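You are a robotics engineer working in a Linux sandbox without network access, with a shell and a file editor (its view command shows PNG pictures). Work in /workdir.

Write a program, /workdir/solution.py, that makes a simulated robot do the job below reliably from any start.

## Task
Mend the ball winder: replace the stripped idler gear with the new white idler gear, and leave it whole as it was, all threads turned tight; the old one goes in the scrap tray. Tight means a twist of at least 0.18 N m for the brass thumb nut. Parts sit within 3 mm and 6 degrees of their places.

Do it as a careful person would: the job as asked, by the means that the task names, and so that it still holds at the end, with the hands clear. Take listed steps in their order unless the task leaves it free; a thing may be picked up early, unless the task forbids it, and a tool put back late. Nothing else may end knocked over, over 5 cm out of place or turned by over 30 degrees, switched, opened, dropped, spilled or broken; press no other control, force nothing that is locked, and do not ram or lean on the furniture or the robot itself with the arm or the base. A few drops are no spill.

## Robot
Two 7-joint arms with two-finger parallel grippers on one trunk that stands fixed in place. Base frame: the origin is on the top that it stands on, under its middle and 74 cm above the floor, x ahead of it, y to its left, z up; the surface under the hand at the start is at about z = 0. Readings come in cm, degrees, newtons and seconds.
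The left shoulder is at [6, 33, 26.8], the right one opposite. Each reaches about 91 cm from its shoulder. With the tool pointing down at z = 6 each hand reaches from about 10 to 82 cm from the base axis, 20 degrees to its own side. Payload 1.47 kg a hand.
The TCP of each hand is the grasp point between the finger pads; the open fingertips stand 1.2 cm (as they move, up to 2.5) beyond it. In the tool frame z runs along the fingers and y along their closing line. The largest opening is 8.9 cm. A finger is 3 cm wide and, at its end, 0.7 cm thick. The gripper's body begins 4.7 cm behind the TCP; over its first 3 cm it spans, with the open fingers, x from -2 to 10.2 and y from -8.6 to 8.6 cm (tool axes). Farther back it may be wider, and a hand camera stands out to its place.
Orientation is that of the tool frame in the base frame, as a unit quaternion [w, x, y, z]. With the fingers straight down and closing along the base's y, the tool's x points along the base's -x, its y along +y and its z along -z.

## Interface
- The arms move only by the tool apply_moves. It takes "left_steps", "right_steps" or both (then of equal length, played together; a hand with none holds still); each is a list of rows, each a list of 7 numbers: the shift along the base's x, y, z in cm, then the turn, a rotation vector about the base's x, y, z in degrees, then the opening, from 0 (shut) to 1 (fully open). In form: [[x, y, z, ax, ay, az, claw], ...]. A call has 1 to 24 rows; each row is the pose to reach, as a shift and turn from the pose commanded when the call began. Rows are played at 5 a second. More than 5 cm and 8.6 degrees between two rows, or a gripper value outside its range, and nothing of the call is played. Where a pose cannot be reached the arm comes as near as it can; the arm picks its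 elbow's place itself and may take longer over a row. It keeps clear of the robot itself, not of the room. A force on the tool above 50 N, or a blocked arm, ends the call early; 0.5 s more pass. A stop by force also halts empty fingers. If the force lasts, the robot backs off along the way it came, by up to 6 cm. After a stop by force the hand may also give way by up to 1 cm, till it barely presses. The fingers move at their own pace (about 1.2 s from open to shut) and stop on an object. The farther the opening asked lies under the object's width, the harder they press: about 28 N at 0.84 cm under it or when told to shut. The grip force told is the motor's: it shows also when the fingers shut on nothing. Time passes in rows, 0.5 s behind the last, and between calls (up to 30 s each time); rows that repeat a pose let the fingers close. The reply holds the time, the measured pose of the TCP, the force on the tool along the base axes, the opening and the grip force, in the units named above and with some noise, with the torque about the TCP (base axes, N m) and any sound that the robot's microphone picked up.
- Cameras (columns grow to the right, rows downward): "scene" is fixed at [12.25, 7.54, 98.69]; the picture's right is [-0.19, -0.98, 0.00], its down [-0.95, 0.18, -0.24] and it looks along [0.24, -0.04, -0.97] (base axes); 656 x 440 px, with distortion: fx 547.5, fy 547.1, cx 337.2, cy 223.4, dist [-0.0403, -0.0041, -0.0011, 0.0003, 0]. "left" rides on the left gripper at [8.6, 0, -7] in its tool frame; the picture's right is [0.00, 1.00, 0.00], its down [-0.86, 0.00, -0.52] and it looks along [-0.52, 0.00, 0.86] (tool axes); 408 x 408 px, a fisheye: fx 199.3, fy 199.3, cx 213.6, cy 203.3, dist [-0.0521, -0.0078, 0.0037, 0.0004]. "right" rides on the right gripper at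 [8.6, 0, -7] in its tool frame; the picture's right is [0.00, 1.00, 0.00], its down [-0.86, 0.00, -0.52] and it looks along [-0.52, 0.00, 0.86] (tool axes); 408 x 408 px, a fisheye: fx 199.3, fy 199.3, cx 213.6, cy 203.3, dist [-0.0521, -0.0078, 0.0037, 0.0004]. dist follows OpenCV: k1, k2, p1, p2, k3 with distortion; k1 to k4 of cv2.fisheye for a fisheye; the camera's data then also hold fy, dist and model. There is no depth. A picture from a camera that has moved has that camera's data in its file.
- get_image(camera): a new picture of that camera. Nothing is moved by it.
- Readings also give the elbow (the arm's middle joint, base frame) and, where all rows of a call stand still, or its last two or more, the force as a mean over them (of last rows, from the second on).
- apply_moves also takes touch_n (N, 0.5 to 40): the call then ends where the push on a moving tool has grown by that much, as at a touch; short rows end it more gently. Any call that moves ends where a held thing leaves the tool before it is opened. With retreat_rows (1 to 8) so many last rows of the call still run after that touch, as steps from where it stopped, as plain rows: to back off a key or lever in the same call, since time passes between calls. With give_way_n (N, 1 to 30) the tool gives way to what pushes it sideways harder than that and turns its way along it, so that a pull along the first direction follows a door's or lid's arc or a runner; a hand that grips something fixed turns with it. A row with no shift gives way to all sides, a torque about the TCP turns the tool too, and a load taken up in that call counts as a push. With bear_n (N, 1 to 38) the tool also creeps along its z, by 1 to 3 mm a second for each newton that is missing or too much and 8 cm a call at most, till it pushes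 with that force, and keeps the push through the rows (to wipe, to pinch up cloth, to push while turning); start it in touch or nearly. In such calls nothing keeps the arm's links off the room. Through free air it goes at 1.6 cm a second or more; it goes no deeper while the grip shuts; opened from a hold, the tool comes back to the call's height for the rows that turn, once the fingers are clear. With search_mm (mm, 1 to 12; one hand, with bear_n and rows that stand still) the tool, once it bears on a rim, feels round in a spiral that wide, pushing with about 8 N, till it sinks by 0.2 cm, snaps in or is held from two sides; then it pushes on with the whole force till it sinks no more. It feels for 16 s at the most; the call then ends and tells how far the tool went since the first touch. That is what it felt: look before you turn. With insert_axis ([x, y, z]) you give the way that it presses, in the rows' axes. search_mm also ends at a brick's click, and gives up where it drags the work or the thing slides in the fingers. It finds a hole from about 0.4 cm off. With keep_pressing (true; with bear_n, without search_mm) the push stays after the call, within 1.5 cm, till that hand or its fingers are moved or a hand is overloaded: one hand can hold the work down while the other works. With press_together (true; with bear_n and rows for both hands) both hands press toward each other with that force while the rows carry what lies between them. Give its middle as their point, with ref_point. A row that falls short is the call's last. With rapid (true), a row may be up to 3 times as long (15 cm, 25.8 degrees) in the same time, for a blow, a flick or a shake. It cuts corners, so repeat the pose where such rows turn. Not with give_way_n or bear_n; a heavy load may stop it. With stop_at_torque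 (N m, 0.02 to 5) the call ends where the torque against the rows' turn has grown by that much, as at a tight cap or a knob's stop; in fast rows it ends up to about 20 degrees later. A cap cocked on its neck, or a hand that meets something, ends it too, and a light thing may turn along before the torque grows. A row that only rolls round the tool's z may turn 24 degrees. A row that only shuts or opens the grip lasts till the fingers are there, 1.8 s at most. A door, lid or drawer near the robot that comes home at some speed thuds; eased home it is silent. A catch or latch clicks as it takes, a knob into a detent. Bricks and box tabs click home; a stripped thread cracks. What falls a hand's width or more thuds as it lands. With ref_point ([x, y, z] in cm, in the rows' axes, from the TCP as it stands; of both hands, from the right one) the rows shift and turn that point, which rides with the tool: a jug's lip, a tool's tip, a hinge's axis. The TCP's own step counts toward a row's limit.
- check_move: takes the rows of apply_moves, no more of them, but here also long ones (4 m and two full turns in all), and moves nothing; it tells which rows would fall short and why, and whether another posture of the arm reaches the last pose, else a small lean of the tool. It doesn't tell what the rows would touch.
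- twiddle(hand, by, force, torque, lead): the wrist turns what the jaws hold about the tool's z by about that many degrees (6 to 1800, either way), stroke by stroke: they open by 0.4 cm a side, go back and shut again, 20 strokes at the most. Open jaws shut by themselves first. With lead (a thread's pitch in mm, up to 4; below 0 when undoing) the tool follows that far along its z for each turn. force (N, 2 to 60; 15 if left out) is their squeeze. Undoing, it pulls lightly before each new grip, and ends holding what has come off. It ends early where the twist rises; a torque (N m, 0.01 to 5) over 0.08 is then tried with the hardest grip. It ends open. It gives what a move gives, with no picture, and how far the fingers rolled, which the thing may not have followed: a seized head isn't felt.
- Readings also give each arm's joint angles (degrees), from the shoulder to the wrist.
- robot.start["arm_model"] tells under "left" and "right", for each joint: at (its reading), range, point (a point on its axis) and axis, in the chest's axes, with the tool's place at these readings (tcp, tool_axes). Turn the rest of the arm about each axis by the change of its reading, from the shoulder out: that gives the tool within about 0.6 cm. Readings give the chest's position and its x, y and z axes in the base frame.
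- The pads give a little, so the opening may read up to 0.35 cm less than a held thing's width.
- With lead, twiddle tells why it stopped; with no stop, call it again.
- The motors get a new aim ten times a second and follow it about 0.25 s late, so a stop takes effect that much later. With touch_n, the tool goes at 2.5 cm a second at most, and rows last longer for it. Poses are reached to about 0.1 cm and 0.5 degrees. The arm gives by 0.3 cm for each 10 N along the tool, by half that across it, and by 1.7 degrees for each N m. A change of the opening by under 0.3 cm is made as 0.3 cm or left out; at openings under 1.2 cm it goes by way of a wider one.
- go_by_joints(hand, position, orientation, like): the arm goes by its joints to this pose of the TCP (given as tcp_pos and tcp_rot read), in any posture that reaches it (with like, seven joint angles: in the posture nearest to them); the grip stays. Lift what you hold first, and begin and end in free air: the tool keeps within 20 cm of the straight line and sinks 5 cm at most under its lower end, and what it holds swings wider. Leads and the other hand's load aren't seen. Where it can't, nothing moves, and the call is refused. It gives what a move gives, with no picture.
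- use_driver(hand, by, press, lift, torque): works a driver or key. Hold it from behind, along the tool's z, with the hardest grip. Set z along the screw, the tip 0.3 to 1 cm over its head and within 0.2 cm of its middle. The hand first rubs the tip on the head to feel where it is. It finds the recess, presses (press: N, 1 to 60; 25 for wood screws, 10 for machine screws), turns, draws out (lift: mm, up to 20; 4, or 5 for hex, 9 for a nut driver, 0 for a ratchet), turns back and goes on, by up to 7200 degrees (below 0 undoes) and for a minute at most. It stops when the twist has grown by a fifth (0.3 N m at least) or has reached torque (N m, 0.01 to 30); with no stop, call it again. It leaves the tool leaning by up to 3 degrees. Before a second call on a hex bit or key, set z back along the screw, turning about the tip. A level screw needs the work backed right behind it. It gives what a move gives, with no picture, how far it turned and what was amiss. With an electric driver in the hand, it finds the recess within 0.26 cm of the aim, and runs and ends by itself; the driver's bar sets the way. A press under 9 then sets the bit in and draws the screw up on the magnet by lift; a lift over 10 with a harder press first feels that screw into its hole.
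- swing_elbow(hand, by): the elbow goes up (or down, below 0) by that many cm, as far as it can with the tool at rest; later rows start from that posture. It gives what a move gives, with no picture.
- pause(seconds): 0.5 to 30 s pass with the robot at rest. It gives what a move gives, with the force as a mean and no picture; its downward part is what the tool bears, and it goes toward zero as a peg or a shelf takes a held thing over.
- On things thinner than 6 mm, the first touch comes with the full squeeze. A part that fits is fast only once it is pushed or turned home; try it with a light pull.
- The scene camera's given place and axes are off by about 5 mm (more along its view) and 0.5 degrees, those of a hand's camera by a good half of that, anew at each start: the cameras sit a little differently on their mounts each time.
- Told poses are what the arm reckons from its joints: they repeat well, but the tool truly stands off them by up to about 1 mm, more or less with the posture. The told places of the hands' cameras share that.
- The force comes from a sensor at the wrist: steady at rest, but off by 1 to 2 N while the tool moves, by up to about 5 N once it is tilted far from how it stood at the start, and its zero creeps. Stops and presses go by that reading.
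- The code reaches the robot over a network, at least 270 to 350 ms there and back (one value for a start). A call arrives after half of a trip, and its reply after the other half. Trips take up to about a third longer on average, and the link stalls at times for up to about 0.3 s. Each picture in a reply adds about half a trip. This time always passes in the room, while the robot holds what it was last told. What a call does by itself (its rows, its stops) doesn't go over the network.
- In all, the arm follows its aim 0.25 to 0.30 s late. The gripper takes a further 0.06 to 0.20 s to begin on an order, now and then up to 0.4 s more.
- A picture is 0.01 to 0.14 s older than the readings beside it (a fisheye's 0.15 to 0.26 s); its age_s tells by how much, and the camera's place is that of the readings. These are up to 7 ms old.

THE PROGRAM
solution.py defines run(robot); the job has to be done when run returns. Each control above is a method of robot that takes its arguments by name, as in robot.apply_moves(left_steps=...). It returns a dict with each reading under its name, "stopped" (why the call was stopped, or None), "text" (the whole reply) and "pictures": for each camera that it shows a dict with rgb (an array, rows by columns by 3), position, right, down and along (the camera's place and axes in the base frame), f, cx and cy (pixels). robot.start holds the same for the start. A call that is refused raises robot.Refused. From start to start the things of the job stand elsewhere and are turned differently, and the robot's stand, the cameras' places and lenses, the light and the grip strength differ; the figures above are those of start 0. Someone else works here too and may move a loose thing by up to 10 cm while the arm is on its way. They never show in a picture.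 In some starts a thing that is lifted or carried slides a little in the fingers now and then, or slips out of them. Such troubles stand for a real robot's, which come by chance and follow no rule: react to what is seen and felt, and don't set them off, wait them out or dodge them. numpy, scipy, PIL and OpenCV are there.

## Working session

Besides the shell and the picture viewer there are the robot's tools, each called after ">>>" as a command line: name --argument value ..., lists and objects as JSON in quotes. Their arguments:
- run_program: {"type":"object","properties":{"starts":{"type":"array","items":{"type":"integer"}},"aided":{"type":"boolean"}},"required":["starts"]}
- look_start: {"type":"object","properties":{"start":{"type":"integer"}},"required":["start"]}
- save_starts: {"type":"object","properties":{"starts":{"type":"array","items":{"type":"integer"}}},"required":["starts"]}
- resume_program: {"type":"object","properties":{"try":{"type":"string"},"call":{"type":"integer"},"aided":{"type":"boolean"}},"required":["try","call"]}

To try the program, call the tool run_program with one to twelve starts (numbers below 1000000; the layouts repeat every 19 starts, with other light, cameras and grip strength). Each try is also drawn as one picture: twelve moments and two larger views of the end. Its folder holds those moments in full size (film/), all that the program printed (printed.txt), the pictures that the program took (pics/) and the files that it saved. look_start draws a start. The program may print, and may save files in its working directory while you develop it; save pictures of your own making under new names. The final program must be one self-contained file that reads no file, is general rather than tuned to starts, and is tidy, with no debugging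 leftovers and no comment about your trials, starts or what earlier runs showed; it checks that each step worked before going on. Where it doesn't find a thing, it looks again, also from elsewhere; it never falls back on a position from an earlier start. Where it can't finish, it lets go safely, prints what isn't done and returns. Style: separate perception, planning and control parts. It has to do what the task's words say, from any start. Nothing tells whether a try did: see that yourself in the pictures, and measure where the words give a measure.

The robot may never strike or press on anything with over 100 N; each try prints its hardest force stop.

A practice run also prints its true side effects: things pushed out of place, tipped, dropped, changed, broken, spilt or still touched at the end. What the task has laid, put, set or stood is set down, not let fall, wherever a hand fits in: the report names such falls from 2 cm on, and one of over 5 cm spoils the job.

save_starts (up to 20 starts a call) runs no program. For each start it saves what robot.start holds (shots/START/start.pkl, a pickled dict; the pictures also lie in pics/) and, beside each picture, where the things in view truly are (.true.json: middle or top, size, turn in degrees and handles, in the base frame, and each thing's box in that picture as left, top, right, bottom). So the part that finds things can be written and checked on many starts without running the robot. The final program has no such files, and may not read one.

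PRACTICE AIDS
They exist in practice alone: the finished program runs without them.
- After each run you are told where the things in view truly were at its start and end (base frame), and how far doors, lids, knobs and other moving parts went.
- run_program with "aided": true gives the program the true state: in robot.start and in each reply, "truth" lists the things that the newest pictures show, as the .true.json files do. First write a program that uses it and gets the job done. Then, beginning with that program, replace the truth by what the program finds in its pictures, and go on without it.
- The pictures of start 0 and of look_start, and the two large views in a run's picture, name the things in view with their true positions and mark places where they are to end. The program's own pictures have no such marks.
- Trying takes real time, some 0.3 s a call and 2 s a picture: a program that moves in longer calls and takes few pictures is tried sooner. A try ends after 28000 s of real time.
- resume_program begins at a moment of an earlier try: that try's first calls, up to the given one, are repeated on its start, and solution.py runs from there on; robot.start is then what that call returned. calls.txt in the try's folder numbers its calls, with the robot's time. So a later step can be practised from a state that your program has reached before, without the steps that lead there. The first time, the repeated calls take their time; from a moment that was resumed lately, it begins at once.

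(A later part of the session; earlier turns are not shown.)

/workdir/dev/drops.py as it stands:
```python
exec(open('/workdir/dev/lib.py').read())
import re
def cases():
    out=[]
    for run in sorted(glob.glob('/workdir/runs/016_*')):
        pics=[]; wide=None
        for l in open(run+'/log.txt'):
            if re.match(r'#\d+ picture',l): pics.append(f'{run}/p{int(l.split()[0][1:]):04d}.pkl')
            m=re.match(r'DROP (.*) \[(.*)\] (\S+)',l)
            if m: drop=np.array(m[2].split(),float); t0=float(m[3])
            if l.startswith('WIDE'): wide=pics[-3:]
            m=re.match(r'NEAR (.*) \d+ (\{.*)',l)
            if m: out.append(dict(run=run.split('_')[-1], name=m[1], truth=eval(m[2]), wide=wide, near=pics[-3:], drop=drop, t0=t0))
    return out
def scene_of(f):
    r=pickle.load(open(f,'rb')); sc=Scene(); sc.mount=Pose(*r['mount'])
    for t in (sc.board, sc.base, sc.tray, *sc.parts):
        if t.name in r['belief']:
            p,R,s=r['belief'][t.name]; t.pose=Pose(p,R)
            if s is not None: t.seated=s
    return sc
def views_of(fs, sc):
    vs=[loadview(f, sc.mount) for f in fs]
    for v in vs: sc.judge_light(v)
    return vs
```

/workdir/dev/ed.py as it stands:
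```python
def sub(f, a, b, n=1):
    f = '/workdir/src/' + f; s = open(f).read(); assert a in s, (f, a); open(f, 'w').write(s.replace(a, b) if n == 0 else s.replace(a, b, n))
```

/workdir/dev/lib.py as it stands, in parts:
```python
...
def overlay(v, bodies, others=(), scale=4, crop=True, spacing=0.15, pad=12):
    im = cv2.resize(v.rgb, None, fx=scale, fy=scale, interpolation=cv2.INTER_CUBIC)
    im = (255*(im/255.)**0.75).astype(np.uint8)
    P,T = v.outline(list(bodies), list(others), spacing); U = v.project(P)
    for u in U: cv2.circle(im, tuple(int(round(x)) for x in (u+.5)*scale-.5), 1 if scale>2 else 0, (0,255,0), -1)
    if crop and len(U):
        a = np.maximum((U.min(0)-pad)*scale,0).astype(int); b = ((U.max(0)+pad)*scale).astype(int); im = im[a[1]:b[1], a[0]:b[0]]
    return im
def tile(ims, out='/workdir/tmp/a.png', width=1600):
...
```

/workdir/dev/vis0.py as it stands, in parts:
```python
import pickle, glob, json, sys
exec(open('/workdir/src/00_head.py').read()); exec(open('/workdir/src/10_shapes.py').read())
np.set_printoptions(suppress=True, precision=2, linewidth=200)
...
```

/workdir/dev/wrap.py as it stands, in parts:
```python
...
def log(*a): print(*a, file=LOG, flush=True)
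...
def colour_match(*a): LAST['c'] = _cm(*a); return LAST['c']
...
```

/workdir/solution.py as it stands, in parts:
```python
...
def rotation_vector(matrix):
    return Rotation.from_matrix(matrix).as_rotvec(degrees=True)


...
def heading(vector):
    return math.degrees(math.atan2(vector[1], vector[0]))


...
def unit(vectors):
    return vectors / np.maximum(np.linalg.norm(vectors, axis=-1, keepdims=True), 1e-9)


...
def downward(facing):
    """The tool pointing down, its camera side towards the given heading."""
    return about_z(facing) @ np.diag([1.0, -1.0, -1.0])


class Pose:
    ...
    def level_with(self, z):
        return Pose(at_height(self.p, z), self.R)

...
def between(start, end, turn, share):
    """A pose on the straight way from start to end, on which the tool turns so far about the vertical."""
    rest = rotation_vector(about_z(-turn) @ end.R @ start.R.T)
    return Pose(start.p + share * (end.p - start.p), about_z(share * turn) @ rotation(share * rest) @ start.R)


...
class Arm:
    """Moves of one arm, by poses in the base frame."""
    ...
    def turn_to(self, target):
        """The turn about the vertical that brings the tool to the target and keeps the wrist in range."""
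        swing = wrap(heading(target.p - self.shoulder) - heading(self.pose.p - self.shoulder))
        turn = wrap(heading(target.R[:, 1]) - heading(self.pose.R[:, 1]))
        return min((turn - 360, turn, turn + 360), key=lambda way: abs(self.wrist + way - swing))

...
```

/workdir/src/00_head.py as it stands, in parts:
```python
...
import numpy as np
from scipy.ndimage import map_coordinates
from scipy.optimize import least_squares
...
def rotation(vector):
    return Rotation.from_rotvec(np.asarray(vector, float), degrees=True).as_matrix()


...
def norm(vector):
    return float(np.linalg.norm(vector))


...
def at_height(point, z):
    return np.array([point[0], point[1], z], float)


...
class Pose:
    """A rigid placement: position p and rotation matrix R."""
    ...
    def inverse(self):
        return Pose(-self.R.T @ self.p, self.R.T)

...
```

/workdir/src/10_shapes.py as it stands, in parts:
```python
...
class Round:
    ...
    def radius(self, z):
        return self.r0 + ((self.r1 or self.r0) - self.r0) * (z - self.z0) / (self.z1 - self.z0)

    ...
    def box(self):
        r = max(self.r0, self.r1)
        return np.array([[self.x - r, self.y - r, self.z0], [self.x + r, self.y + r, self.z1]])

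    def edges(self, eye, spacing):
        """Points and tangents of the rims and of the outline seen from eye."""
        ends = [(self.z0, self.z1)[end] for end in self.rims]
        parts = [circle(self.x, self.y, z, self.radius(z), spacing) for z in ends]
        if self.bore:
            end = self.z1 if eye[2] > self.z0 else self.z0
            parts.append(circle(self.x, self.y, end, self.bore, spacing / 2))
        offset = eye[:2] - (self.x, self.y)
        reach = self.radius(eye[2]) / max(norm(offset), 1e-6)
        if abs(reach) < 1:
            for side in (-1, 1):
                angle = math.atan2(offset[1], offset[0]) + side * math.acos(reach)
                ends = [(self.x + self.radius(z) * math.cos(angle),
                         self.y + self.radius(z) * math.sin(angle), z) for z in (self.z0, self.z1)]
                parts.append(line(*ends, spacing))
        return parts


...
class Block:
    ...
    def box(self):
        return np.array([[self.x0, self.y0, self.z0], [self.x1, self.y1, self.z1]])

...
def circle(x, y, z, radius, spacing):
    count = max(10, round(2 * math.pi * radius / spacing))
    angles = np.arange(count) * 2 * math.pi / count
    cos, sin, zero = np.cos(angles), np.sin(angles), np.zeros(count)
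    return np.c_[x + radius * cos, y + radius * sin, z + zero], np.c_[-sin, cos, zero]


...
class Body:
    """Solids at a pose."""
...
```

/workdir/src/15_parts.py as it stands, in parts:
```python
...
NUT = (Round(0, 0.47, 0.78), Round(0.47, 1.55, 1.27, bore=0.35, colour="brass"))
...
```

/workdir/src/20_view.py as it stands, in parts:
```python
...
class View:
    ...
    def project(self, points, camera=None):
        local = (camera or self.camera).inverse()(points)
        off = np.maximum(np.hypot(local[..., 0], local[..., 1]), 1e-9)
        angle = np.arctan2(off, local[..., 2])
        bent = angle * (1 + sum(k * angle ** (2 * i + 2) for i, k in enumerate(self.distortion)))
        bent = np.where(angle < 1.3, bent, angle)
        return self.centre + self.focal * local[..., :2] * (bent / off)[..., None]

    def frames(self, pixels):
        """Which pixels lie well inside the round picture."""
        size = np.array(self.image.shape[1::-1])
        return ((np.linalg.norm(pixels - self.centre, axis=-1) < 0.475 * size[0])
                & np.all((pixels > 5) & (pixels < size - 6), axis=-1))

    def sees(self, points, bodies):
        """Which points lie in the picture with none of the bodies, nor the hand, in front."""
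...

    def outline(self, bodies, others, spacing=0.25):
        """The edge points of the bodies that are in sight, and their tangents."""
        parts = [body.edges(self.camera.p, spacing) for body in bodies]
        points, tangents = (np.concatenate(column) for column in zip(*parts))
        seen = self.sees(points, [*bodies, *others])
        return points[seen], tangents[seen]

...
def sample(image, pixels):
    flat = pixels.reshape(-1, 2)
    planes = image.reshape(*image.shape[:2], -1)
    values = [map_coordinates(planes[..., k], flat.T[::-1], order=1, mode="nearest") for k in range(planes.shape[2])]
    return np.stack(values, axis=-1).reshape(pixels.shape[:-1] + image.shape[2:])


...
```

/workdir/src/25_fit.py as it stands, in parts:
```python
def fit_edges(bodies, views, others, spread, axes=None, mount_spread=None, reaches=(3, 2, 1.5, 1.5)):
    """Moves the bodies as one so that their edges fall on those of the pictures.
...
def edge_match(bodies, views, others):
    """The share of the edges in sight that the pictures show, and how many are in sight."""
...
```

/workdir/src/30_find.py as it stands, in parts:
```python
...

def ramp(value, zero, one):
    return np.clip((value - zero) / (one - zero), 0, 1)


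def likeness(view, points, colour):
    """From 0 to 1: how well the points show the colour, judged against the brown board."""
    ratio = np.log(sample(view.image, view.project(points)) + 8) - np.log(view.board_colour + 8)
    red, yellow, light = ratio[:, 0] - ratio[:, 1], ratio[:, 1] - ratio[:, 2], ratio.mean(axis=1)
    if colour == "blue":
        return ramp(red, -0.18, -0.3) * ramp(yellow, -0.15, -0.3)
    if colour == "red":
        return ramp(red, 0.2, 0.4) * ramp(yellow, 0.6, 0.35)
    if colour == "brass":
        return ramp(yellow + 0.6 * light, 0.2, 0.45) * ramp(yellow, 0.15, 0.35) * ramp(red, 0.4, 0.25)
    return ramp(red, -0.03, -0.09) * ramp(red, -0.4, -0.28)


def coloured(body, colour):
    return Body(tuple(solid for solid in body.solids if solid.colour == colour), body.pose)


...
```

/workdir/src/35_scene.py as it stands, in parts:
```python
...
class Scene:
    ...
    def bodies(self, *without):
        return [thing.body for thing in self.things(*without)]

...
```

View /workdir/tmp/a.png

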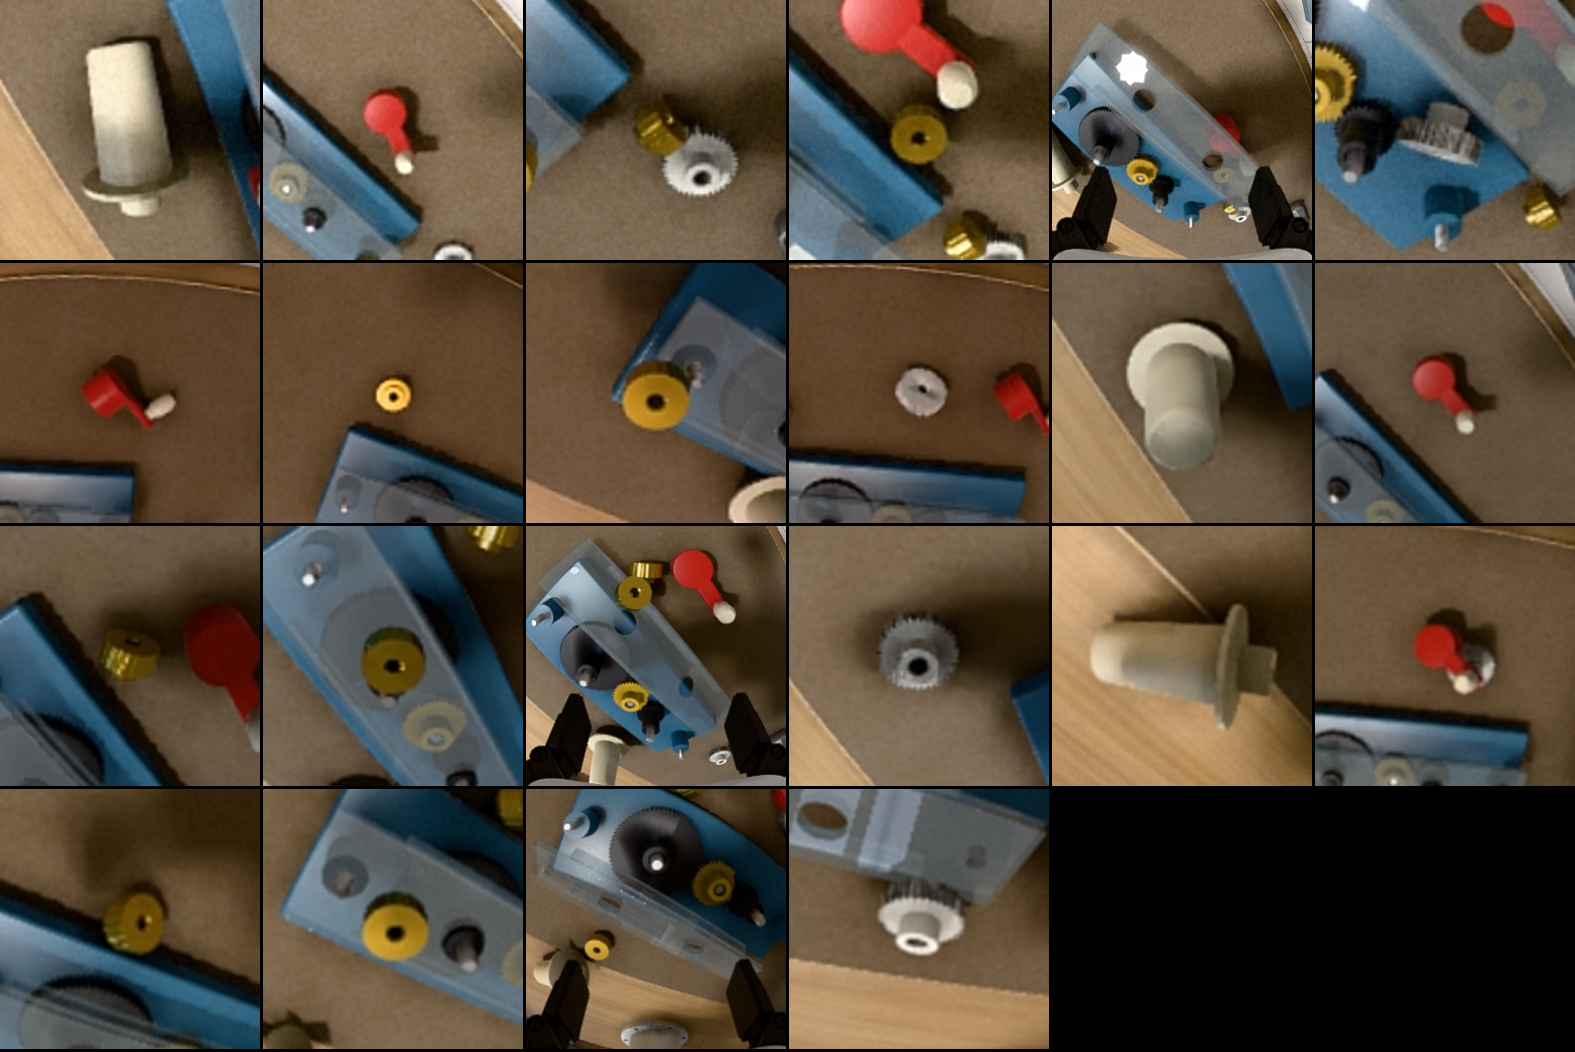

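```bash
cd /workdir && cat > src/32_fallen.py <<'E'
# ----------------------------------------------------------------------------
# Perception: things that have fallen and may lie any way up
# ----------------------------------------------------------------------------

def main_colour(solids):
    return next(solid.colour for solid in solids if solid.colour)


class ColourVolume:
    """How much each spot round a centre shows a colour, taken over several views."""

    def __init__(self, colour, views, others, centre, radius, cell):
        self.cell = cell
        self.corner = at_height(centre, 0) - (radius, radius, 0)
        shape = (round(2 * radius / cell), round(2 * radius / cell), round(11 / cell))
        points = self.corner + cell * np.indices(shape).reshape(3, -1).T
        alike = [Body((solid,), body.pose) for body in others for solid in body.solids
                 if solid.colour == colour or {solid.colour, colour} <= PALE]
        total, weight = np.zeros(len(points)), np.zeros(len(points))
        for view in views:
            seen = view.sees(points, others)
            seen[seen] = sample(view.mask(alike), view.project(points[seen])) < 0.5
            total[seen] += likeness(view, points[seen], colour)
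            weight += seen
        self.values = ((total + 0.1) / (weight + 0.5)).reshape(shape)

    def at(self, points):
        return map_coordinates(self.values, np.moveaxis(points - self.corner, -1, 0) / self.cell, order=1)

    def peaks(self, size, count):
        """The middles of the clearest patches of about that size."""
        response = gaussian_filter(self.values, size / 4 / self.cell, mode="constant")
        tops = np.argwhere((response == maximum_filter(response, round(size / self.cell))) & (response > 0.28))
        return [self.corner + self.cell * top for top in sorted(tops, key=lambda top: -response[tuple(top)])[:count]]


def likely_poses(solids, volume, centre, attitudes, count):
    """Lets the shape wander from each attitude into the colour near a centre; gives the best poses that differ."""
    random = np.random.default_rng(0)
    whole = Body(solids, Pose()).cloud()
    cloud = coloured(Body(solids, Pose()), main_colour(solids)).cloud()
    cloud = cloud[random.permutation(len(cloud))[:150]]
    middle = cloud.mean(axis=0)
    cloud, lever = cloud - middle, np.linalg.norm(cloud - middle, axis=1).max()
    places, turns = np.tile(centre, (len(attitudes), 1)), np.array(attitudes)
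    scores = np.full(len(turns), -1.0)
    for step in np.geomspace(0.3 * lever, 0.04 * lever, 80):
        new_places = places + random.normal(0, step, places.shape)
        new_turns = rotation(random.normal(0, 25 * step / lever, places.shape)) @ turns
        new_scores = volume.at(new_places[:, None] + cloud @ new_turns.transpose(0, 2, 1)).mean(axis=1)
        better = new_scores > scores
        places[better], turns[better], scores[better] = new_places[better], new_turns[better], new_scores[better]
    poses = []
    for index in np.argsort(-scores):
        pose = Pose(places[index] - turns[index] @ middle, turns[index])
        if len(poses) < count and not any(other.inverse().R[2] @ pose.R[:, 2] > 2 for other in poses):
            poses.append(pose)
    return poses, scores.max()
E
python3 - <<'E'
exec(open('dev/ed.py').read())
sub('00_head.py', 'import map_coordinates', 'import gaussian_filter, map_coordinates, maximum_filter')
sub('30_find.py', 'def ramp(', 'PALE = {"white", "cream", "glass", "grey"}\n\n\ndef ramp(')
sub('20_view.py', '''    def outline(self''', '''    def mask(self, bodies):
        """A picture that is 1 where the bodies stand."""
        mask = np.zeros(self.image.shape[:2], np.float32)
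        for body in bodies:
            pixels = self.project(body.cloud())
            pixels = np.round(pixels[self.frames(pixels)]).astype(np.int32)
            if len(pixels):
                cv2.fillConvexPoly(mask, cv2.convexHull(pixels), 1)
        return cv2.dilate(mask, np.ones((5, 5)))

    def outline(self''')
E
cat > dev/t2.py <<'E'
exec(open('/workdir/dev/drops.py').read())
for c in cases():
    sc=scene_of(c['wide'][0]); part=next(p for p in sc.parts if p.name==c['name'])
    W=views_of(c['wide'],sc); t0=time.time()
    others=sc.bodies(part, *[p for p in sc.parts if not p.seated and p.pose.p[2]<0.85])
    vol=ColourVolume(main_colour(part.solids), W, others, c['drop'], 20, 0.6)
    size=min(part.width,3.5)
    P=vol.peaks(size,5); resp=gaussian_filter(vol.values,size/4/vol.cell,mode='constant')
    tr=np.array(c['truth']['centre'])
    print(c['run'], c['name'][:8], c['truth']['tilt'], ' '.join(f"{norm(p-tr):.1f}({resp[tuple(np.round((p-vol.corner)/vol.cell).astype(int))]:.2f})" for p in P), f'{time.time()-t0:.1f}s')
E
python3 dev/t2.py | sort -k2,2 | cut -c6- | paste - - | column -t -s$'\t'
```

```text
bash: column: command not found
```

```bash
cd /workdir && python3 dev/t2.py | sort -k2,2 | cut -c6- | sed 's/ at t//' | paste -d'|' - -
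```

```text
0 cone 102 1.4(0.83) 19.3(0.70) 23.1(0.41) 23.0(0.34) 7.4(0.33) 1.2s|2 cone 0 2.0(0.79) 25.8(0.61) 19.2(0.36) 20.8(0.34) 20.9(0.34) 1.3s
3 cone 110 0.8(0.79) 16.8(0.69) 29.5(0.63) 33.2(0.62) 28.9(0.46) 1.3s|4 cone 102 1.0(0.84) 17.9(0.83) 20.5(0.82) 11.6(0.82) 16.0(0.82) 0.9s
5 cone 102 0.8(0.77) 20.0(0.65) 36.5(0.65) 38.5(0.61) 36.7(0.58) 0.9s|0 cover 6 16.9(0.88) 1.2(0.88) 17.9(0.88) 8.2(0.88) 20.1(0.87) 1.0s
2 cover 32 17.3(0.88) 18.2(0.87) 20.2(0.85) 3.6(0.81) 8.2(0.81) 1.3s|3 cover 32 8.7(0.87) 1.4(0.85) 7.1(0.78) 15.4(0.73) 23.2(0.64) 1.0s
4 cover 32 20.6(0.84) 18.2(0.80) 19.4(0.80) 3.8(0.80) 18.1(0.79) 1.0s|5 cover 20 7.8(0.88) 1.2(0.87) 7.9(0.86) 6.3(0.80) 21.5(0.77) 1.0s
9 cover 32 1.1(0.88) 7.7(0.88) 16.2(0.87) 19.0(0.86) 19.8(0.85) 1.0s|0 crank 0 1.8(0.82) 19.3(0.35) 1.2s
1 crank 90 1.6(0.75) 18.4(0.39) 1.3s|12 crank 90 1.8(0.82) 15.6(0.34) 1.3s
2 crank 0 1.7(0.82) 22.9(0.30) 1.3s|3 crank 23 1.4(0.72) 19.6(0.37) 1.2s
4 crank 90 1.9(0.72) 20.0(0.35) 0.9s|5 crank 153 1.8(0.82) 0.9s
9 crank 0 2.1(0.74) 22.6(0.32) 1.0s|0 nut 0 7.4(0.63) 0.3(0.62) 1.0s
0 nut 90 0.6(0.59) 1.2s|1 nut 0 1.0(0.54) 1.2s
1 nut 180 0.5(0.77) 1.2s|12 nut 0 0.6(0.70) 1.3s
12 nut 180 0.6(0.77) 1.2s|2 nut 0 7.6(0.65) 0.6(0.51) 1.2s
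2 nut 90 0.6(0.65) 1.3s|3 nut 0 8.6(0.73) 0.3(0.72) 1.0s
3 nut 47 0.3(0.73) 0.9s|4 nut 0 0.2(0.55) 13.4(0.50) 21.4(0.41) 0.9s
4 nut 90 0.6(0.62) 22.0(0.50) 14.2(0.36) 26.0(0.34) 0.9s|5 nut 0 0.5(0.53) 0.9s
5 nut 180 0.4(0.76) 0.8s|9 nut 142 0.4(0.73) 23.3(0.31) 1.0s
9 nut 180 0.5(0.67) 8.7(0.50) 11.0(0.41) 1.0s|0 white ge 127 17.0(0.85) 18.6(0.82) 16.8(0.81) 0.4(0.79) 9.7(0.78) 1.2s
1 white ge 0 11.6(0.81) 16.3(0.81) 26.8(0.79) 0.4(0.78) 10.9(0.77) 1.2s|12 white ge 129 14.6(0.85) 12.3(0.83) 20.9(0.83) 19.7(0.80) 16.6(0.80) 1.1s
2 white ge 0 0.5(0.77) 26.7(0.76) 25.8(0.74) 29.8(0.73) 14.0(0.57) 1.2s|3 white ge 31 13.5(0.75) 0.9(0.72) 16.0(0.70) 18.7(0.70) 25.3(0.65) 0.9s
5 white ge 0 18.7(0.84) 17.5(0.84) 25.6(0.80) 0.2(0.79) 21.7(0.73) 0.9s|9 white ge 0 21.2(0.88) 17.6(0.87) 18.3(0.86) 20.1(0.75) 20.2(0.71) 1.0s
```

```bash
cd /workdir && python3 - <<'E'
s=open('src/32_fallen.py').read()
s=s[:s.index('    def peaks(')]+'''    def peaks(self, size):
        """The middles of the patches of about that size, with how clearly each stands out."""
        blur = size / 4 / self.cell
        response = gaussian_filter(self.values, blur) - 0.7 * gaussian_filter(self.values, (3 * blur, 3 * blur, blur))
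        tops = np.argwhere((response == maximum_filter(response, round(6 * blur))) & (response > 0.18))
        return [(self.corner + self.cell * top, response[tuple(top)]) for top in tops]


def likely_poses(thing, volume, centre, attitudes, count):
    """Lets the thing wander from each attitude into its colour near a centre. Gives the best poses that differ."""
    random = np.random.default_rng(0)
    cloud = coloured(Body(thing.solids, Pose()), main_colour(thing.solids)).cloud()
    middle = cloud.mean(axis=0)
    cloud = cloud[random.permutation(len(cloud))[:200]] - middle
    lever = np.linalg.norm(cloud, axis=1).max()
    places, turns, scores = np.tile(centre, (len(attitudes), 1)), np.array(attitudes), np.full(len(attitudes), -1.0)
    for step in np.geomspace(0.2 * lever, 0.02 * lever, 80):
        new_places = places + random.normal(0, step, places.shape)
        new_turns = rotation(random.normal(0, 15 * step, places.shape) / lever) @ turns
        new_scores = volume.at(new_places[:, None] + cloud @ new_turns.transpose(0, 2, 1)).mean(axis=1)
        better = new_scores > scores
        places[better], turns[better], scores[better] = new_places[better], new_turns[better], new_scores[better]
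    axes = [0, 2] if thing.period else [2]
    chosen = []
    for i in np.argsort(-scores):
        if len(chosen) < count and all(np.abs(turns[i] - turns[j])[:, axes].max() > 0.45 / lever for j in chosen):
            chosen.append(i)
    return [Pose(places[i] - turns[i] @ middle, turns[i]) for i in chosen]


def edge_evidence(body, views, others):
    """How many more of the body's edges the pictures show than they lack."""
    share, count = edge_match([body], views, others)
    return (share - 0.4) * count


def fit_fallen(thing, poses, views, others):
    """Fits the thing's edges from each of the poses and gives the best pose."""
    def refined(body, reaches):
        spread = [0.5, 0.5, 0.5, 15, 15, 15 if thing.period else 0]
        return body.at(fit_edges([body], views, others, spread, body.pose.R, reaches=reaches))

    def worth(body):
        return edge_evidence(body, views, others) * (0.3 + colour_match([body], views, others))

    bodies = sorted((refined(Body(thing.solids, pose), (6, 4, 3)) for pose in poses), key=worth)[-6:]
    return max((refined(refined(body, (4, 3, 2)), (2, 2, 1.5)) for body in bodies), key=worth).pose
'''
open('src/32_fallen.py','w').write(s)
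E
cat > dev/t2.py <<'E'
exec(open('/workdir/dev/drops.py').read())
from multiprocessing import Pool
MID={'con':[0,0,4.35],'cra':[-1.4,0,2.4],'cov':[0,0,.8],'nut':[0,0,.8],'whi':[0,0,1.05]}
def one(c):
    sc=scene_of(c['wide'][0]); part=next(p for p in sc.parts if p.name==c['name'])
    W=views_of(c['wide'],sc); N=views_of(c['near'],sc); t0=time.time()
    others=sc.bodies(part, *[p for p in sc.parts if not p.seated and p.pose.p[2]<0.85])
    col=main_colour(part.solids); tr=np.array(c['truth']['centre'])
    P=ColourVolume(col, W, others, c['drop'], 20, 0.6).peaks(min(part.width,3.5))
    P=[p for p,s in sorted(P,key=lambda q:-(q[1]-0.012*norm((q[0]-c['drop'])[:2])))]
    rank=next((i for i,p in enumerate(P) if norm(p-tr)<(9 if part is sc.cover else 3.5)),None)
    centre=P[rank] if rank is not None else tr
    vol=ColourVolume(col, W+N, others, centre, 20 if part is sc.cover else 8, 0.5 if part is sc.cover else 0.3)
    att=Rotation.random(300, rng=0).as_matrix()
    if part is sc.cover: att=rotation(np.random.default_rng(0).normal(0,1,(300,3))*[8,25,12]) @ sc.base.pose.R
    poses=likely_poses(part, vol, centre, att, 40)
    pose=fit_fallen(part, poses, N, others); b=Body(part.solids,pose)
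    e,n=edge_match([b],N,others)
    txt=f"{c['run'][5:]} {c['name'][:3]} r{rank} t={c['truth']['tilt']}/{pose.tilt:.0f} err={norm(pose(MID[c['name'][:3]])-tr):.2f} e={e:.2f}/{n} c={colour_match([b],N,others):.2f} {time.time()-t0:.0f}s"
    im=overlay(N[1],[b],others,scale=3 if part is not sc.cover else 1)
    return c['name'][:3], txt, im, pose
C=[c for c in cases() if len(sys.argv)<2 or c['name'][:3] in sys.argv[1:]]
R=sorted(Pool(2).map(one,C,1),key=lambda r:r[0])
T=[r[1] for r in R]
for i in range(0,len(T),2): print(' | '.join(T[i:i+2]))
tile([r[2] for r in R])
E
OMP_NUM_THREADS=1 python3 dev/t2.py
```

```text
0 con r0 t=102/102 err=0.13 e=0.74/661 c=0.83 9s | 2 con r0 t=0/0 err=0.17 e=0.90/609 c=0.77 9s
3 con r0 t=110/107 err=0.16 e=0.72/630 c=0.52 10s | 4 con r0 t=102/103 err=0.23 e=0.73/654 c=0.85 10s
5 con r0 t=102/102 err=0.16 e=0.70/643 c=0.48 10s | 0 cov r0 t=6/6 err=0.11 e=0.77/1042 c=0.86 10s
2 cov r0 t=32/32 err=0.10 e=0.67/1084 c=0.82 12s | 3 cov r0 t=32/32 err=0.15 e=0.86/1027 c=0.91 11s
4 cov r0 t=32/32 err=0.23 e=0.72/1059 c=0.78 12s | 5 cov r0 t=20/19 err=0.27 e=0.80/1103 c=0.91 8s
9 cov r0 t=32/32 err=0.18 e=0.71/1063 c=0.90 9s | 0 cra r0 t=0/103 err=1.43 e=0.50/378 c=0.90 7s
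1 cra r0 t=90/91 err=0.14 e=0.83/401 c=0.89 9s | 12 cra r0 t=90/90 err=0.13 e=0.86/399 c=0.95 10s
2 cra r0 t=0/91 err=0.97 e=0.45/398 c=0.84 9s | 3 cra r0 t=23/103 err=2.15 e=0.48/321 c=0.84 8s
4 cra r0 t=90/90 err=0.29 e=0.83/400 c=0.84 8s | 5 cra r0 t=153/154 err=0.15 e=0.91/316 c=0.92 7s
9 cra r0 t=0/2 err=0.16 e=0.83/385 c=0.76 7s | 0 nut r0 t=90/96 err=0.13 e=0.79/248 c=0.86 7s
0 nut r0 t=0/4 err=0.16 e=0.91/207 c=0.64 7s | 1 nut r0 t=0/139 err=0.59 e=0.53/262 c=0.86 8s
1 nut r0 t=180/142 err=0.10 e=0.68/269 c=0.68 8s | 12 nut r0 t=180/60 err=0.23 e=0.71/252 c=0.84 8s
12 nut r0 t=0/57 err=0.17 e=0.55/246 c=0.80 8s | 2 nut r0 t=90/90 err=0.16 e=0.87/254 c=0.81 8s
2 nut r1 t=0/132 err=0.46 e=0.57/262 c=0.61 8s | 3 nut r0 t=47/47 err=0.13 e=0.80/238 c=0.85 8s
3 nut r0 t=0/67 err=0.25 e=0.57/254 c=0.76 7s | 4 nut r0 t=90/89 err=0.25 e=0.85/258 c=0.84 8s
4 nut r0 t=0/142 err=0.69 e=0.55/260 c=0.75 7s | 5 nut r0 t=180/61 err=0.41 e=0.67/247 c=0.67 6s
5 nut r0 t=0/56 err=0.17 e=0.57/242 c=0.68 6s | 9 nut r0 t=180/66 err=0.36 e=0.49/273 c=0.54 7s
9 nut r0 t=142/39 err=0.55 e=0.89/184 c=0.85 7s | 0 whi r0 t=127/128 err=0.18 e=0.84/254 c=0.94 7s
1 whi r0 t=0/22 err=0.35 e=0.75/404 c=0.94 8s | 12 whi r0 t=129/130 err=0.09 e=0.88/256 c=0.98 9s
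2 whi r0 t=0/106 err=0.80 e=0.66/263 c=0.91 9s | 3 whi r0 t=31/140 err=0.70 e=0.67/245 c=0.95 8s
5 whi r0 t=0/31 err=0.21 e=0.58/390 c=0.94 6s | 9 whi r0 t=0/159 err=0.63 e=0.70/218 c=0.91 7s
```

```bash
cd /workdir && python3 - <<'E'
s=open('src/32_fallen.py').read()
a=s.index('def likely_poses('); b=s.index('def edge_evidence')
s=s[:a]+'''def drift_into(volume, body, centre, attitudes):
    """Lets the body wander from each attitude into the colour near a centre, once turning and once not."""
    random = np.random.default_rng(0)
    cloud = body.cloud()
    middle = cloud.mean(axis=0)
    cloud = cloud[random.permutation(len(cloud))[:120]] - middle
    lever = np.linalg.norm(cloud, axis=1).max()
    turns, agility = np.concatenate([attitudes, attitudes]), np.repeat([0, 15 / lever], len(attitudes))[:, None]
    places, scores = np.tile(centre, (len(turns), 1)), np.full(len(turns), -1.0)
    for step in np.geomspace(0.2 * lever, 0.02 * lever, 70):
        new_places = places + random.normal(0, step, places.shape)
        new_turns = rotation(random.normal(0, step, places.shape) * agility) @ turns
        new_scores = volume.at(new_places[:, None] + cloud @ new_turns.transpose(0, 2, 1)).mean(axis=1)
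        better = new_scores > scores
        places[better], turns[better], scores[better] = new_places[better], new_turns[better], new_scores[better]
    return [Pose(place - turn @ middle, turn) for place, turn in zip(places, turns)]


def likely_poses(thing, volume, centre, attitudes, count):
    """The poses near a centre in which the thing's outline covers its colour best."""
    body = coloured(Body(thing.solids, Pose()), volume.colour)
    poses = sorted(drift_into(volume, body, centre, attitudes), key=lambda pose: -volume.overlap(body.at(pose)))
    axes, alike = [0, 2] if thing.period else [2], 0.45 / np.ptp(body.cloud(), axis=0).max() * 2
    chosen = []
    for pose in poses:
        if len(chosen) < count and all(np.abs(pose.R - other.R)[:, axes].max() > alike for other in chosen):
            chosen.append(pose)
    return chosen


'''+s[b:]
a=s.index('class ColourVolume'); b=s.index('    def at(')
s=s[:a]+'''class ColourVolume:
    """How much each spot round a centre shows a colour that no other thing accounts for."""

    def __init__(self, colour, views, others, centre, radius, cell):
        self.colour, self.cell = colour, cell
        self.corner = at_height(centre, 0) - (radius, radius, 0)
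        shape = (round(2 * radius / cell), round(2 * radius / cell), round(11 / cell))
        points = self.corner + cell * np.indices(shape).reshape(3, -1).T
        alike = [Body((solid,), body.pose) for body in others for solid in body.solids
                 if solid.colour == colour or {solid.colour, colour} <= PALE]
        total, weight = np.zeros(len(points)), np.zeros(len(points))
        self.pictures = []
        for view in views:
            telling = 1 - view.mask([*alike, view.hand])
            shown = shade(view.image, view.board_colour, colour)
            self.pictures.append((view, (telling * (shown - 0.4)).astype(np.float32)))
            pixels = view.project(points)
            seen = view.sees(points, others) * sample(telling, pixels)
            total += seen * sample(shown, pixels)
            weight += seen
        self.values = ((total + 0.1) / (weight + 0.5)).reshape(shape)

    def overlap(self, body):
        """How much more colour than lack of it lies within the body's outline."""
        return sum(float(np.vdot(view.mask([body], 0), picture)) for view, picture in self.pictures[-3:])

'''+s[b:]
open('src/32_fallen.py','w').write(s)
exec(open('dev/ed.py').read())
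sub('30_find.py','''def likeness(view, points, colour):
    """From 0 to 1: how well the points show the colour, judged against the brown board."""
    ratio = np.log(sample(view.image, view.project(points)) + 8) - np.log(view.board_colour + 8)
    red, yellow, light = ratio[:, 0] - ratio[:, 1], ratio[:, 1] - ratio[:, 2], ratio.mean(axis=1)
''','''def likeness(view, points, colour):
    return shade(sample(view.image, view.project(points)), view.board_colour, colour)


def shade(rgb, board_colour, colour):
    """From 0 to 1: how well the pixels show the colour, judged against the brown board."""
    ratio = np.log(rgb + 8) - np.log(board_colour + 8)
    red, yellow, light = ratio[..., 0] - ratio[..., 1], ratio[..., 1] - ratio[..., 2], ratio.mean(axis=-1)
''')
s=open('src/20_view.py').read()
a=s.index('    def mask('); b=s.index('    def outline(')
s=s[:a]+'''    def mask(self, bodies, margin=2):
        """A picture that is 1 where the bodies stand."""
        mask = np.zeros(self.image.shape[:2], np.float32)
        for body in bodies:
            for solid in body.solids:
                pixels = np.clip(self.project(body.pose(solid.corners())), -999, 999)
                cv2.fillConvexPoly(mask, cv2.convexHull(np.round(pixels).astype(np.int32)), 1)
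        return cv2.dilate(mask, np.ones((2 * margin + 1,) * 2)) if margin else mask

'''+s[b:]
open('src/20_view.py','w').write(s)
sub('10_shapes.py','''    def edges(self, eye, spacing):
        """Points and tangents of the rims''','''    @functools.cache
    def corners(self):
        return np.concatenate([circle(self.x, self.y, z, self.radius(z), 0.6)[0] for z in (self.z0, self.z1)])

    def edges(self, eye, spacing):
        """Points and tangents of the rims''')
sub('10_shapes.py','''    def edges(self, eye, spacing):
        corners =''','''    @functools.cache
    def corners(self):
        low, high = self.box()
        return np.array(list(itertools.product(np.linspace(low[0], high[0], 7), *self.box().T[1:])))

    def edges(self, eye, spacing):
        corners =''')
E
sed -i 's/^    att=Rotation.random(300, rng=0).as_matrix()/    att=np.array([about_z(360*k\/n)@rotation([0,t,0])@about_z(s) for t in range(0,181,30) for n in [max(1,round(12*math.sin(math.radians(t))))] for k in range(n) for s in (range(0,360,24) if part.period else [0])])/' dev/t2.py
OMP_NUM_THREADS=1 python3 dev/t2.py
```

```text
0 con r0 t=102/102 err=0.13 e=0.75/656 c=0.81 9s | 2 con r0 t=0/0 err=0.17 e=0.90/609 c=0.77 9s
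3 con r0 t=110/107 err=0.16 e=0.72/629 c=0.52 9s | 4 con r0 t=102/103 err=0.23 e=0.73/654 c=0.86 8s
5 con r0 t=102/102 err=0.16 e=0.70/647 c=0.48 7s | 0 cov r0 t=6/6 err=0.11 e=0.77/1042 c=0.86 11s
2 cov r0 t=32/32 err=0.10 e=0.67/1084 c=0.82 12s | 3 cov r0 t=32/32 err=0.15 e=0.86/1027 c=0.91 10s
4 cov r0 t=32/32 err=0.23 e=0.72/1059 c=0.78 9s | 5 cov r0 t=20/19 err=0.27 e=0.80/1103 c=0.91 10s
9 cov r0 t=32/32 err=0.18 e=0.71/1063 c=0.90 12s | 0 cra r0 t=0/1 err=0.16 e=0.84/388 c=0.85 10s
1 cra r0 t=90/91 err=0.14 e=0.83/401 c=0.89 9s | 12 cra r0 t=90/90 err=0.13 e=0.86/399 c=0.95 10s
2 cra r0 t=0/1 err=0.11 e=0.83/372 c=0.85 11s | 3 cra r0 t=23/23 err=0.18 e=0.84/354 c=0.76 9s
4 cra r0 t=90/90 err=0.29 e=0.83/400 c=0.84 8s | 5 cra r0 t=153/154 err=0.15 e=0.91/316 c=0.92 8s
9 cra r0 t=0/2 err=0.16 e=0.83/385 c=0.76 9s | 0 nut r0 t=90/97 err=0.13 e=0.79/249 c=0.85 7s
0 nut r0 t=0/4 err=0.16 e=0.91/205 c=0.64 7s | 1 nut r0 t=0/3 err=0.13 e=0.89/224 c=0.84 8s
1 nut r0 t=180/3 err=0.49 e=0.83/224 c=0.69 7s | 12 nut r0 t=180/178 err=0.14 e=0.79/273 c=0.83 7s
12 nut r0 t=0/1 err=0.09 e=0.98/222 c=0.78 8s | 2 nut r0 t=90/90 err=0.16 e=0.85/256 c=0.81 8s
2 nut r1 t=0/1 err=0.08 e=0.91/221 c=0.56 7s | 3 nut r0 t=47/47 err=0.13 e=0.80/238 c=0.85 7s
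3 nut r0 t=0/0 err=0.12 e=0.99/223 c=0.71 7s | 4 nut r0 t=90/89 err=0.25 e=0.84/258 c=0.84 6s
4 nut r0 t=0/2 err=0.21 e=0.90/225 c=0.75 6s | 5 nut r0 t=180/178 err=0.25 e=0.83/273 c=0.66 6s
5 nut r0 t=0/2 err=0.18 e=0.91/223 c=0.66 6s | 9 nut r0 t=180/63 err=1.07 e=0.53/249 c=0.49 8s
9 nut r0 t=142/39 err=0.55 e=0.89/184 c=0.86 8s | 0 whi r0 t=127/128 err=0.18 e=0.84/254 c=0.93 7s
1 whi r0 t=0/1 err=0.10 e=0.85/409 c=0.94 8s | 12 whi r0 t=129/130 err=0.09 e=0.88/256 c=0.98 9s
2 whi r0 t=0/0 err=0.12 e=0.81/409 c=0.90 8s | 3 whi r0 t=31/29 err=0.19 e=0.88/399 c=0.95 7s
5 whi r0 t=0/2 err=0.22 e=0.74/409 c=0.94 7s | 9 whi r0 t=0/2 err=0.24 e=0.71/407 c=0.93 8s
```

```bash
cd /workdir && cat > dev/t3.py <<'E'
exec(open('/workdir/dev/t2.py').read().split("C=[c for")[0])
ims=[]
for c in cases():
    if c['name'][:3]=='nut' and (c['run'],c['truth']['tilt']) in (('start1',180),('start9',180),('start9',142)):
        _,txt,_,pose=one(c); print(txt, pose.p)
        sc=scene_of(c['wide'][0])
        for v in views_of(c['near'],sc):
            u=v.project(pose([0,0,.8])).astype(int); im=overlay(v,[Body(NUT,pose)],scale=5,crop=False)
            raw=cv2.resize(v.rgb,None,fx=5,fy=5,interpolation=cv2.INTER_CUBIC)
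            for i in (raw,im): ims.append(i[(u[1]-26)*5:(u[1]+26)*5,(u[0]-26)*5:(u[0]+26)*5])
tile(ims)
E
python3 dev/t3.py
```

```text
1 nut r0 t=180/3 err=0.49 e=0.83/224 c=0.69 7s [ 47.28 -30.6    0.44]
9 nut r0 t=180/63 err=1.07 e=0.53/249 c=0.49 8s [ 23.6  -37.49   0.42]
9 nut r0 t=142/39 err=0.55 e=0.89/184 c=0.86 8s [ 34.52 -48.87   1.23]
```

View /workdir/tmp/a.png

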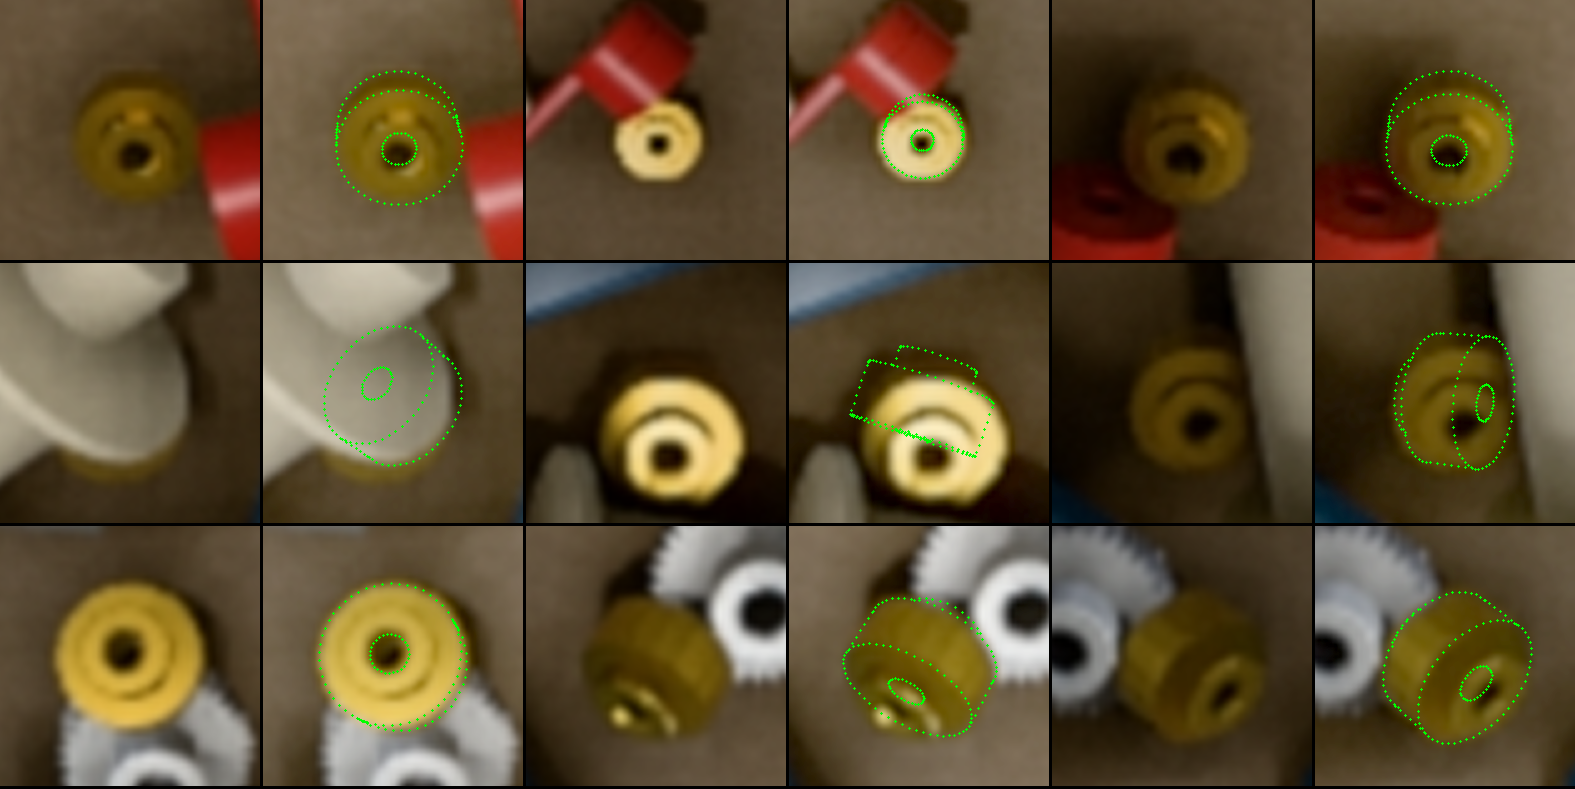

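```bash
cd /workdir && cat > dev/e_reach.py <<'E'

def run(robot):
    f = open('reach.txt', 'w')
    m = robot.start['arm_model']['right']; print({k: np.round(m[k], 1).tolist() for k in ('range', 'point', 'tcp')}, file=f)
    arm = Arm(robot, 'right'); start = arm.pose; shown = 0
    for p in ([25, -33, 4], [35, 12, 4], [45, 20, 4], [45, -25, 4], [22, 5, 4], [30, -55, 4]):
        p = np.array(p, float); b = heading(p - arm.shoulder)
        for pitch in (-35, 30, 45, 65, 85):
            row = ''
            for rel in range(-150, 151, 30):
                target = Pose(p, downward(b + rel) @ rotation([0, pitch, 0]))
                hover = Pose(at_height(p, 16), downward(b + rel)); turn = arm.turn_to(hover)
                poses = [between(start, hover, turn, s) for s in (0.33, 0.66, 1)] + [target.level_with(16), target]
                rows = [[*map(float, np.r_[q.p - start.p, rotation_vector(q.R @ start.R.T)]), 1.0] for q in poses]
                r = robot.check_move(right_steps=rows)
                t = r['text']; ok = 'short' not in t
                if shown < 1 or (not ok and shown < 3): print({k: v for k, v in r.items() if k != 'pictures'}, file=f); shown += 1
                row += '.' if ok else 'x'
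            print(p, pitch, row, 'toolz.bearing', round(float(Pose(p, downward(b) @ rotation([0, pitch, 0])).R[:2, 2] @ unit((p - arm.shoulder)[:2])), 2), file=f)
E
cat src/*.py dev/e_reach.py > solution.py
```

```text
(no output)
```

>>> run_program --starts '[0]' --aided true

```text
start 0: the program ran to its end; ended at 115 s after 330 calls; force stops 0; side effects: none; picture: runs/017_start0/film.png
truly, at the start (base frame, cm): drive gear middle [35.5, 16.2, 4.2], turned -90.0 degrees; white idler gear middle [39.5, -5.3, 2.0], turned -89.0 degrees; gear cover middle [35.5, 12.0, 4.6], turned -90.0 degrees; brass thumb nut middle [35.5, 22.2, 6.2], turned -90.0 degrees; brass thumb nut middle [35.5, 1.8, 6.2], turned -90.0 degrees; winder crank middle [34.1, 16.2, 8.1], turned -90.0 degrees; winding cone middle [35.5, 7.8, 10.1], turned -90.0 degrees; stripped idler gear middle [35.5, 11.0, 3.7], turned -90.0 degrees; scrap tray top [44.5, -18.0, 1.3], turned -90.0 degrees; ball winder base middle [35.5, 12.0, 4.0], turned -90.0 degrees; brown project board middle [38.5, 12.0, 0.5], turned -90.0 degrees; scrap tray middle [44.5, -18.0, 1.9], turned -90.0 degrees; winder leaflet middle [67.5, 12.0, 13.3], turned -90.0 degrees
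truly, at the end (base frame, cm): drive gear middle [35.5, 16.2, 4.2], turned -90.0 degrees; cone pinion middle [35.5, 7.8, 4.2], turned -90.0 degrees; white idler gear middle [39.5, -5.3, 2.0], turned -89.0 degrees; gear cover middle [35.5, 12.0, 4.6], turned -90.0 degrees; brass thumb nut middle [35.5, 22.2, 6.2], turned -90.0 degrees; brass thumb nut middle [35.5, 1.8, 6.2], turned -90.0 degrees; winder crank middle [34.1, 16.2, 8.1], turned -90.0 degrees; winding cone middle [35.5, 7.8, 10.1], turned -90.0 degrees; stripped idler gear middle [35.5, 11.0, 3.7], turned -90.0 degrees; scrap tray top [44.5, -18.0, 1.3], turned -90.0 degrees; ball winder base middle [35.5, 12.0, 4.0], turned -90.0 degrees; brown project board middle [38.5, 12.0, 0.5], turned -90.0 degrees; scrap tray middle [44.5, -18.0, 1.9], turned -90.0 degrees; winder leaflet middle [67.5, 12.0, 13.3], turned -90.0 degrees
```

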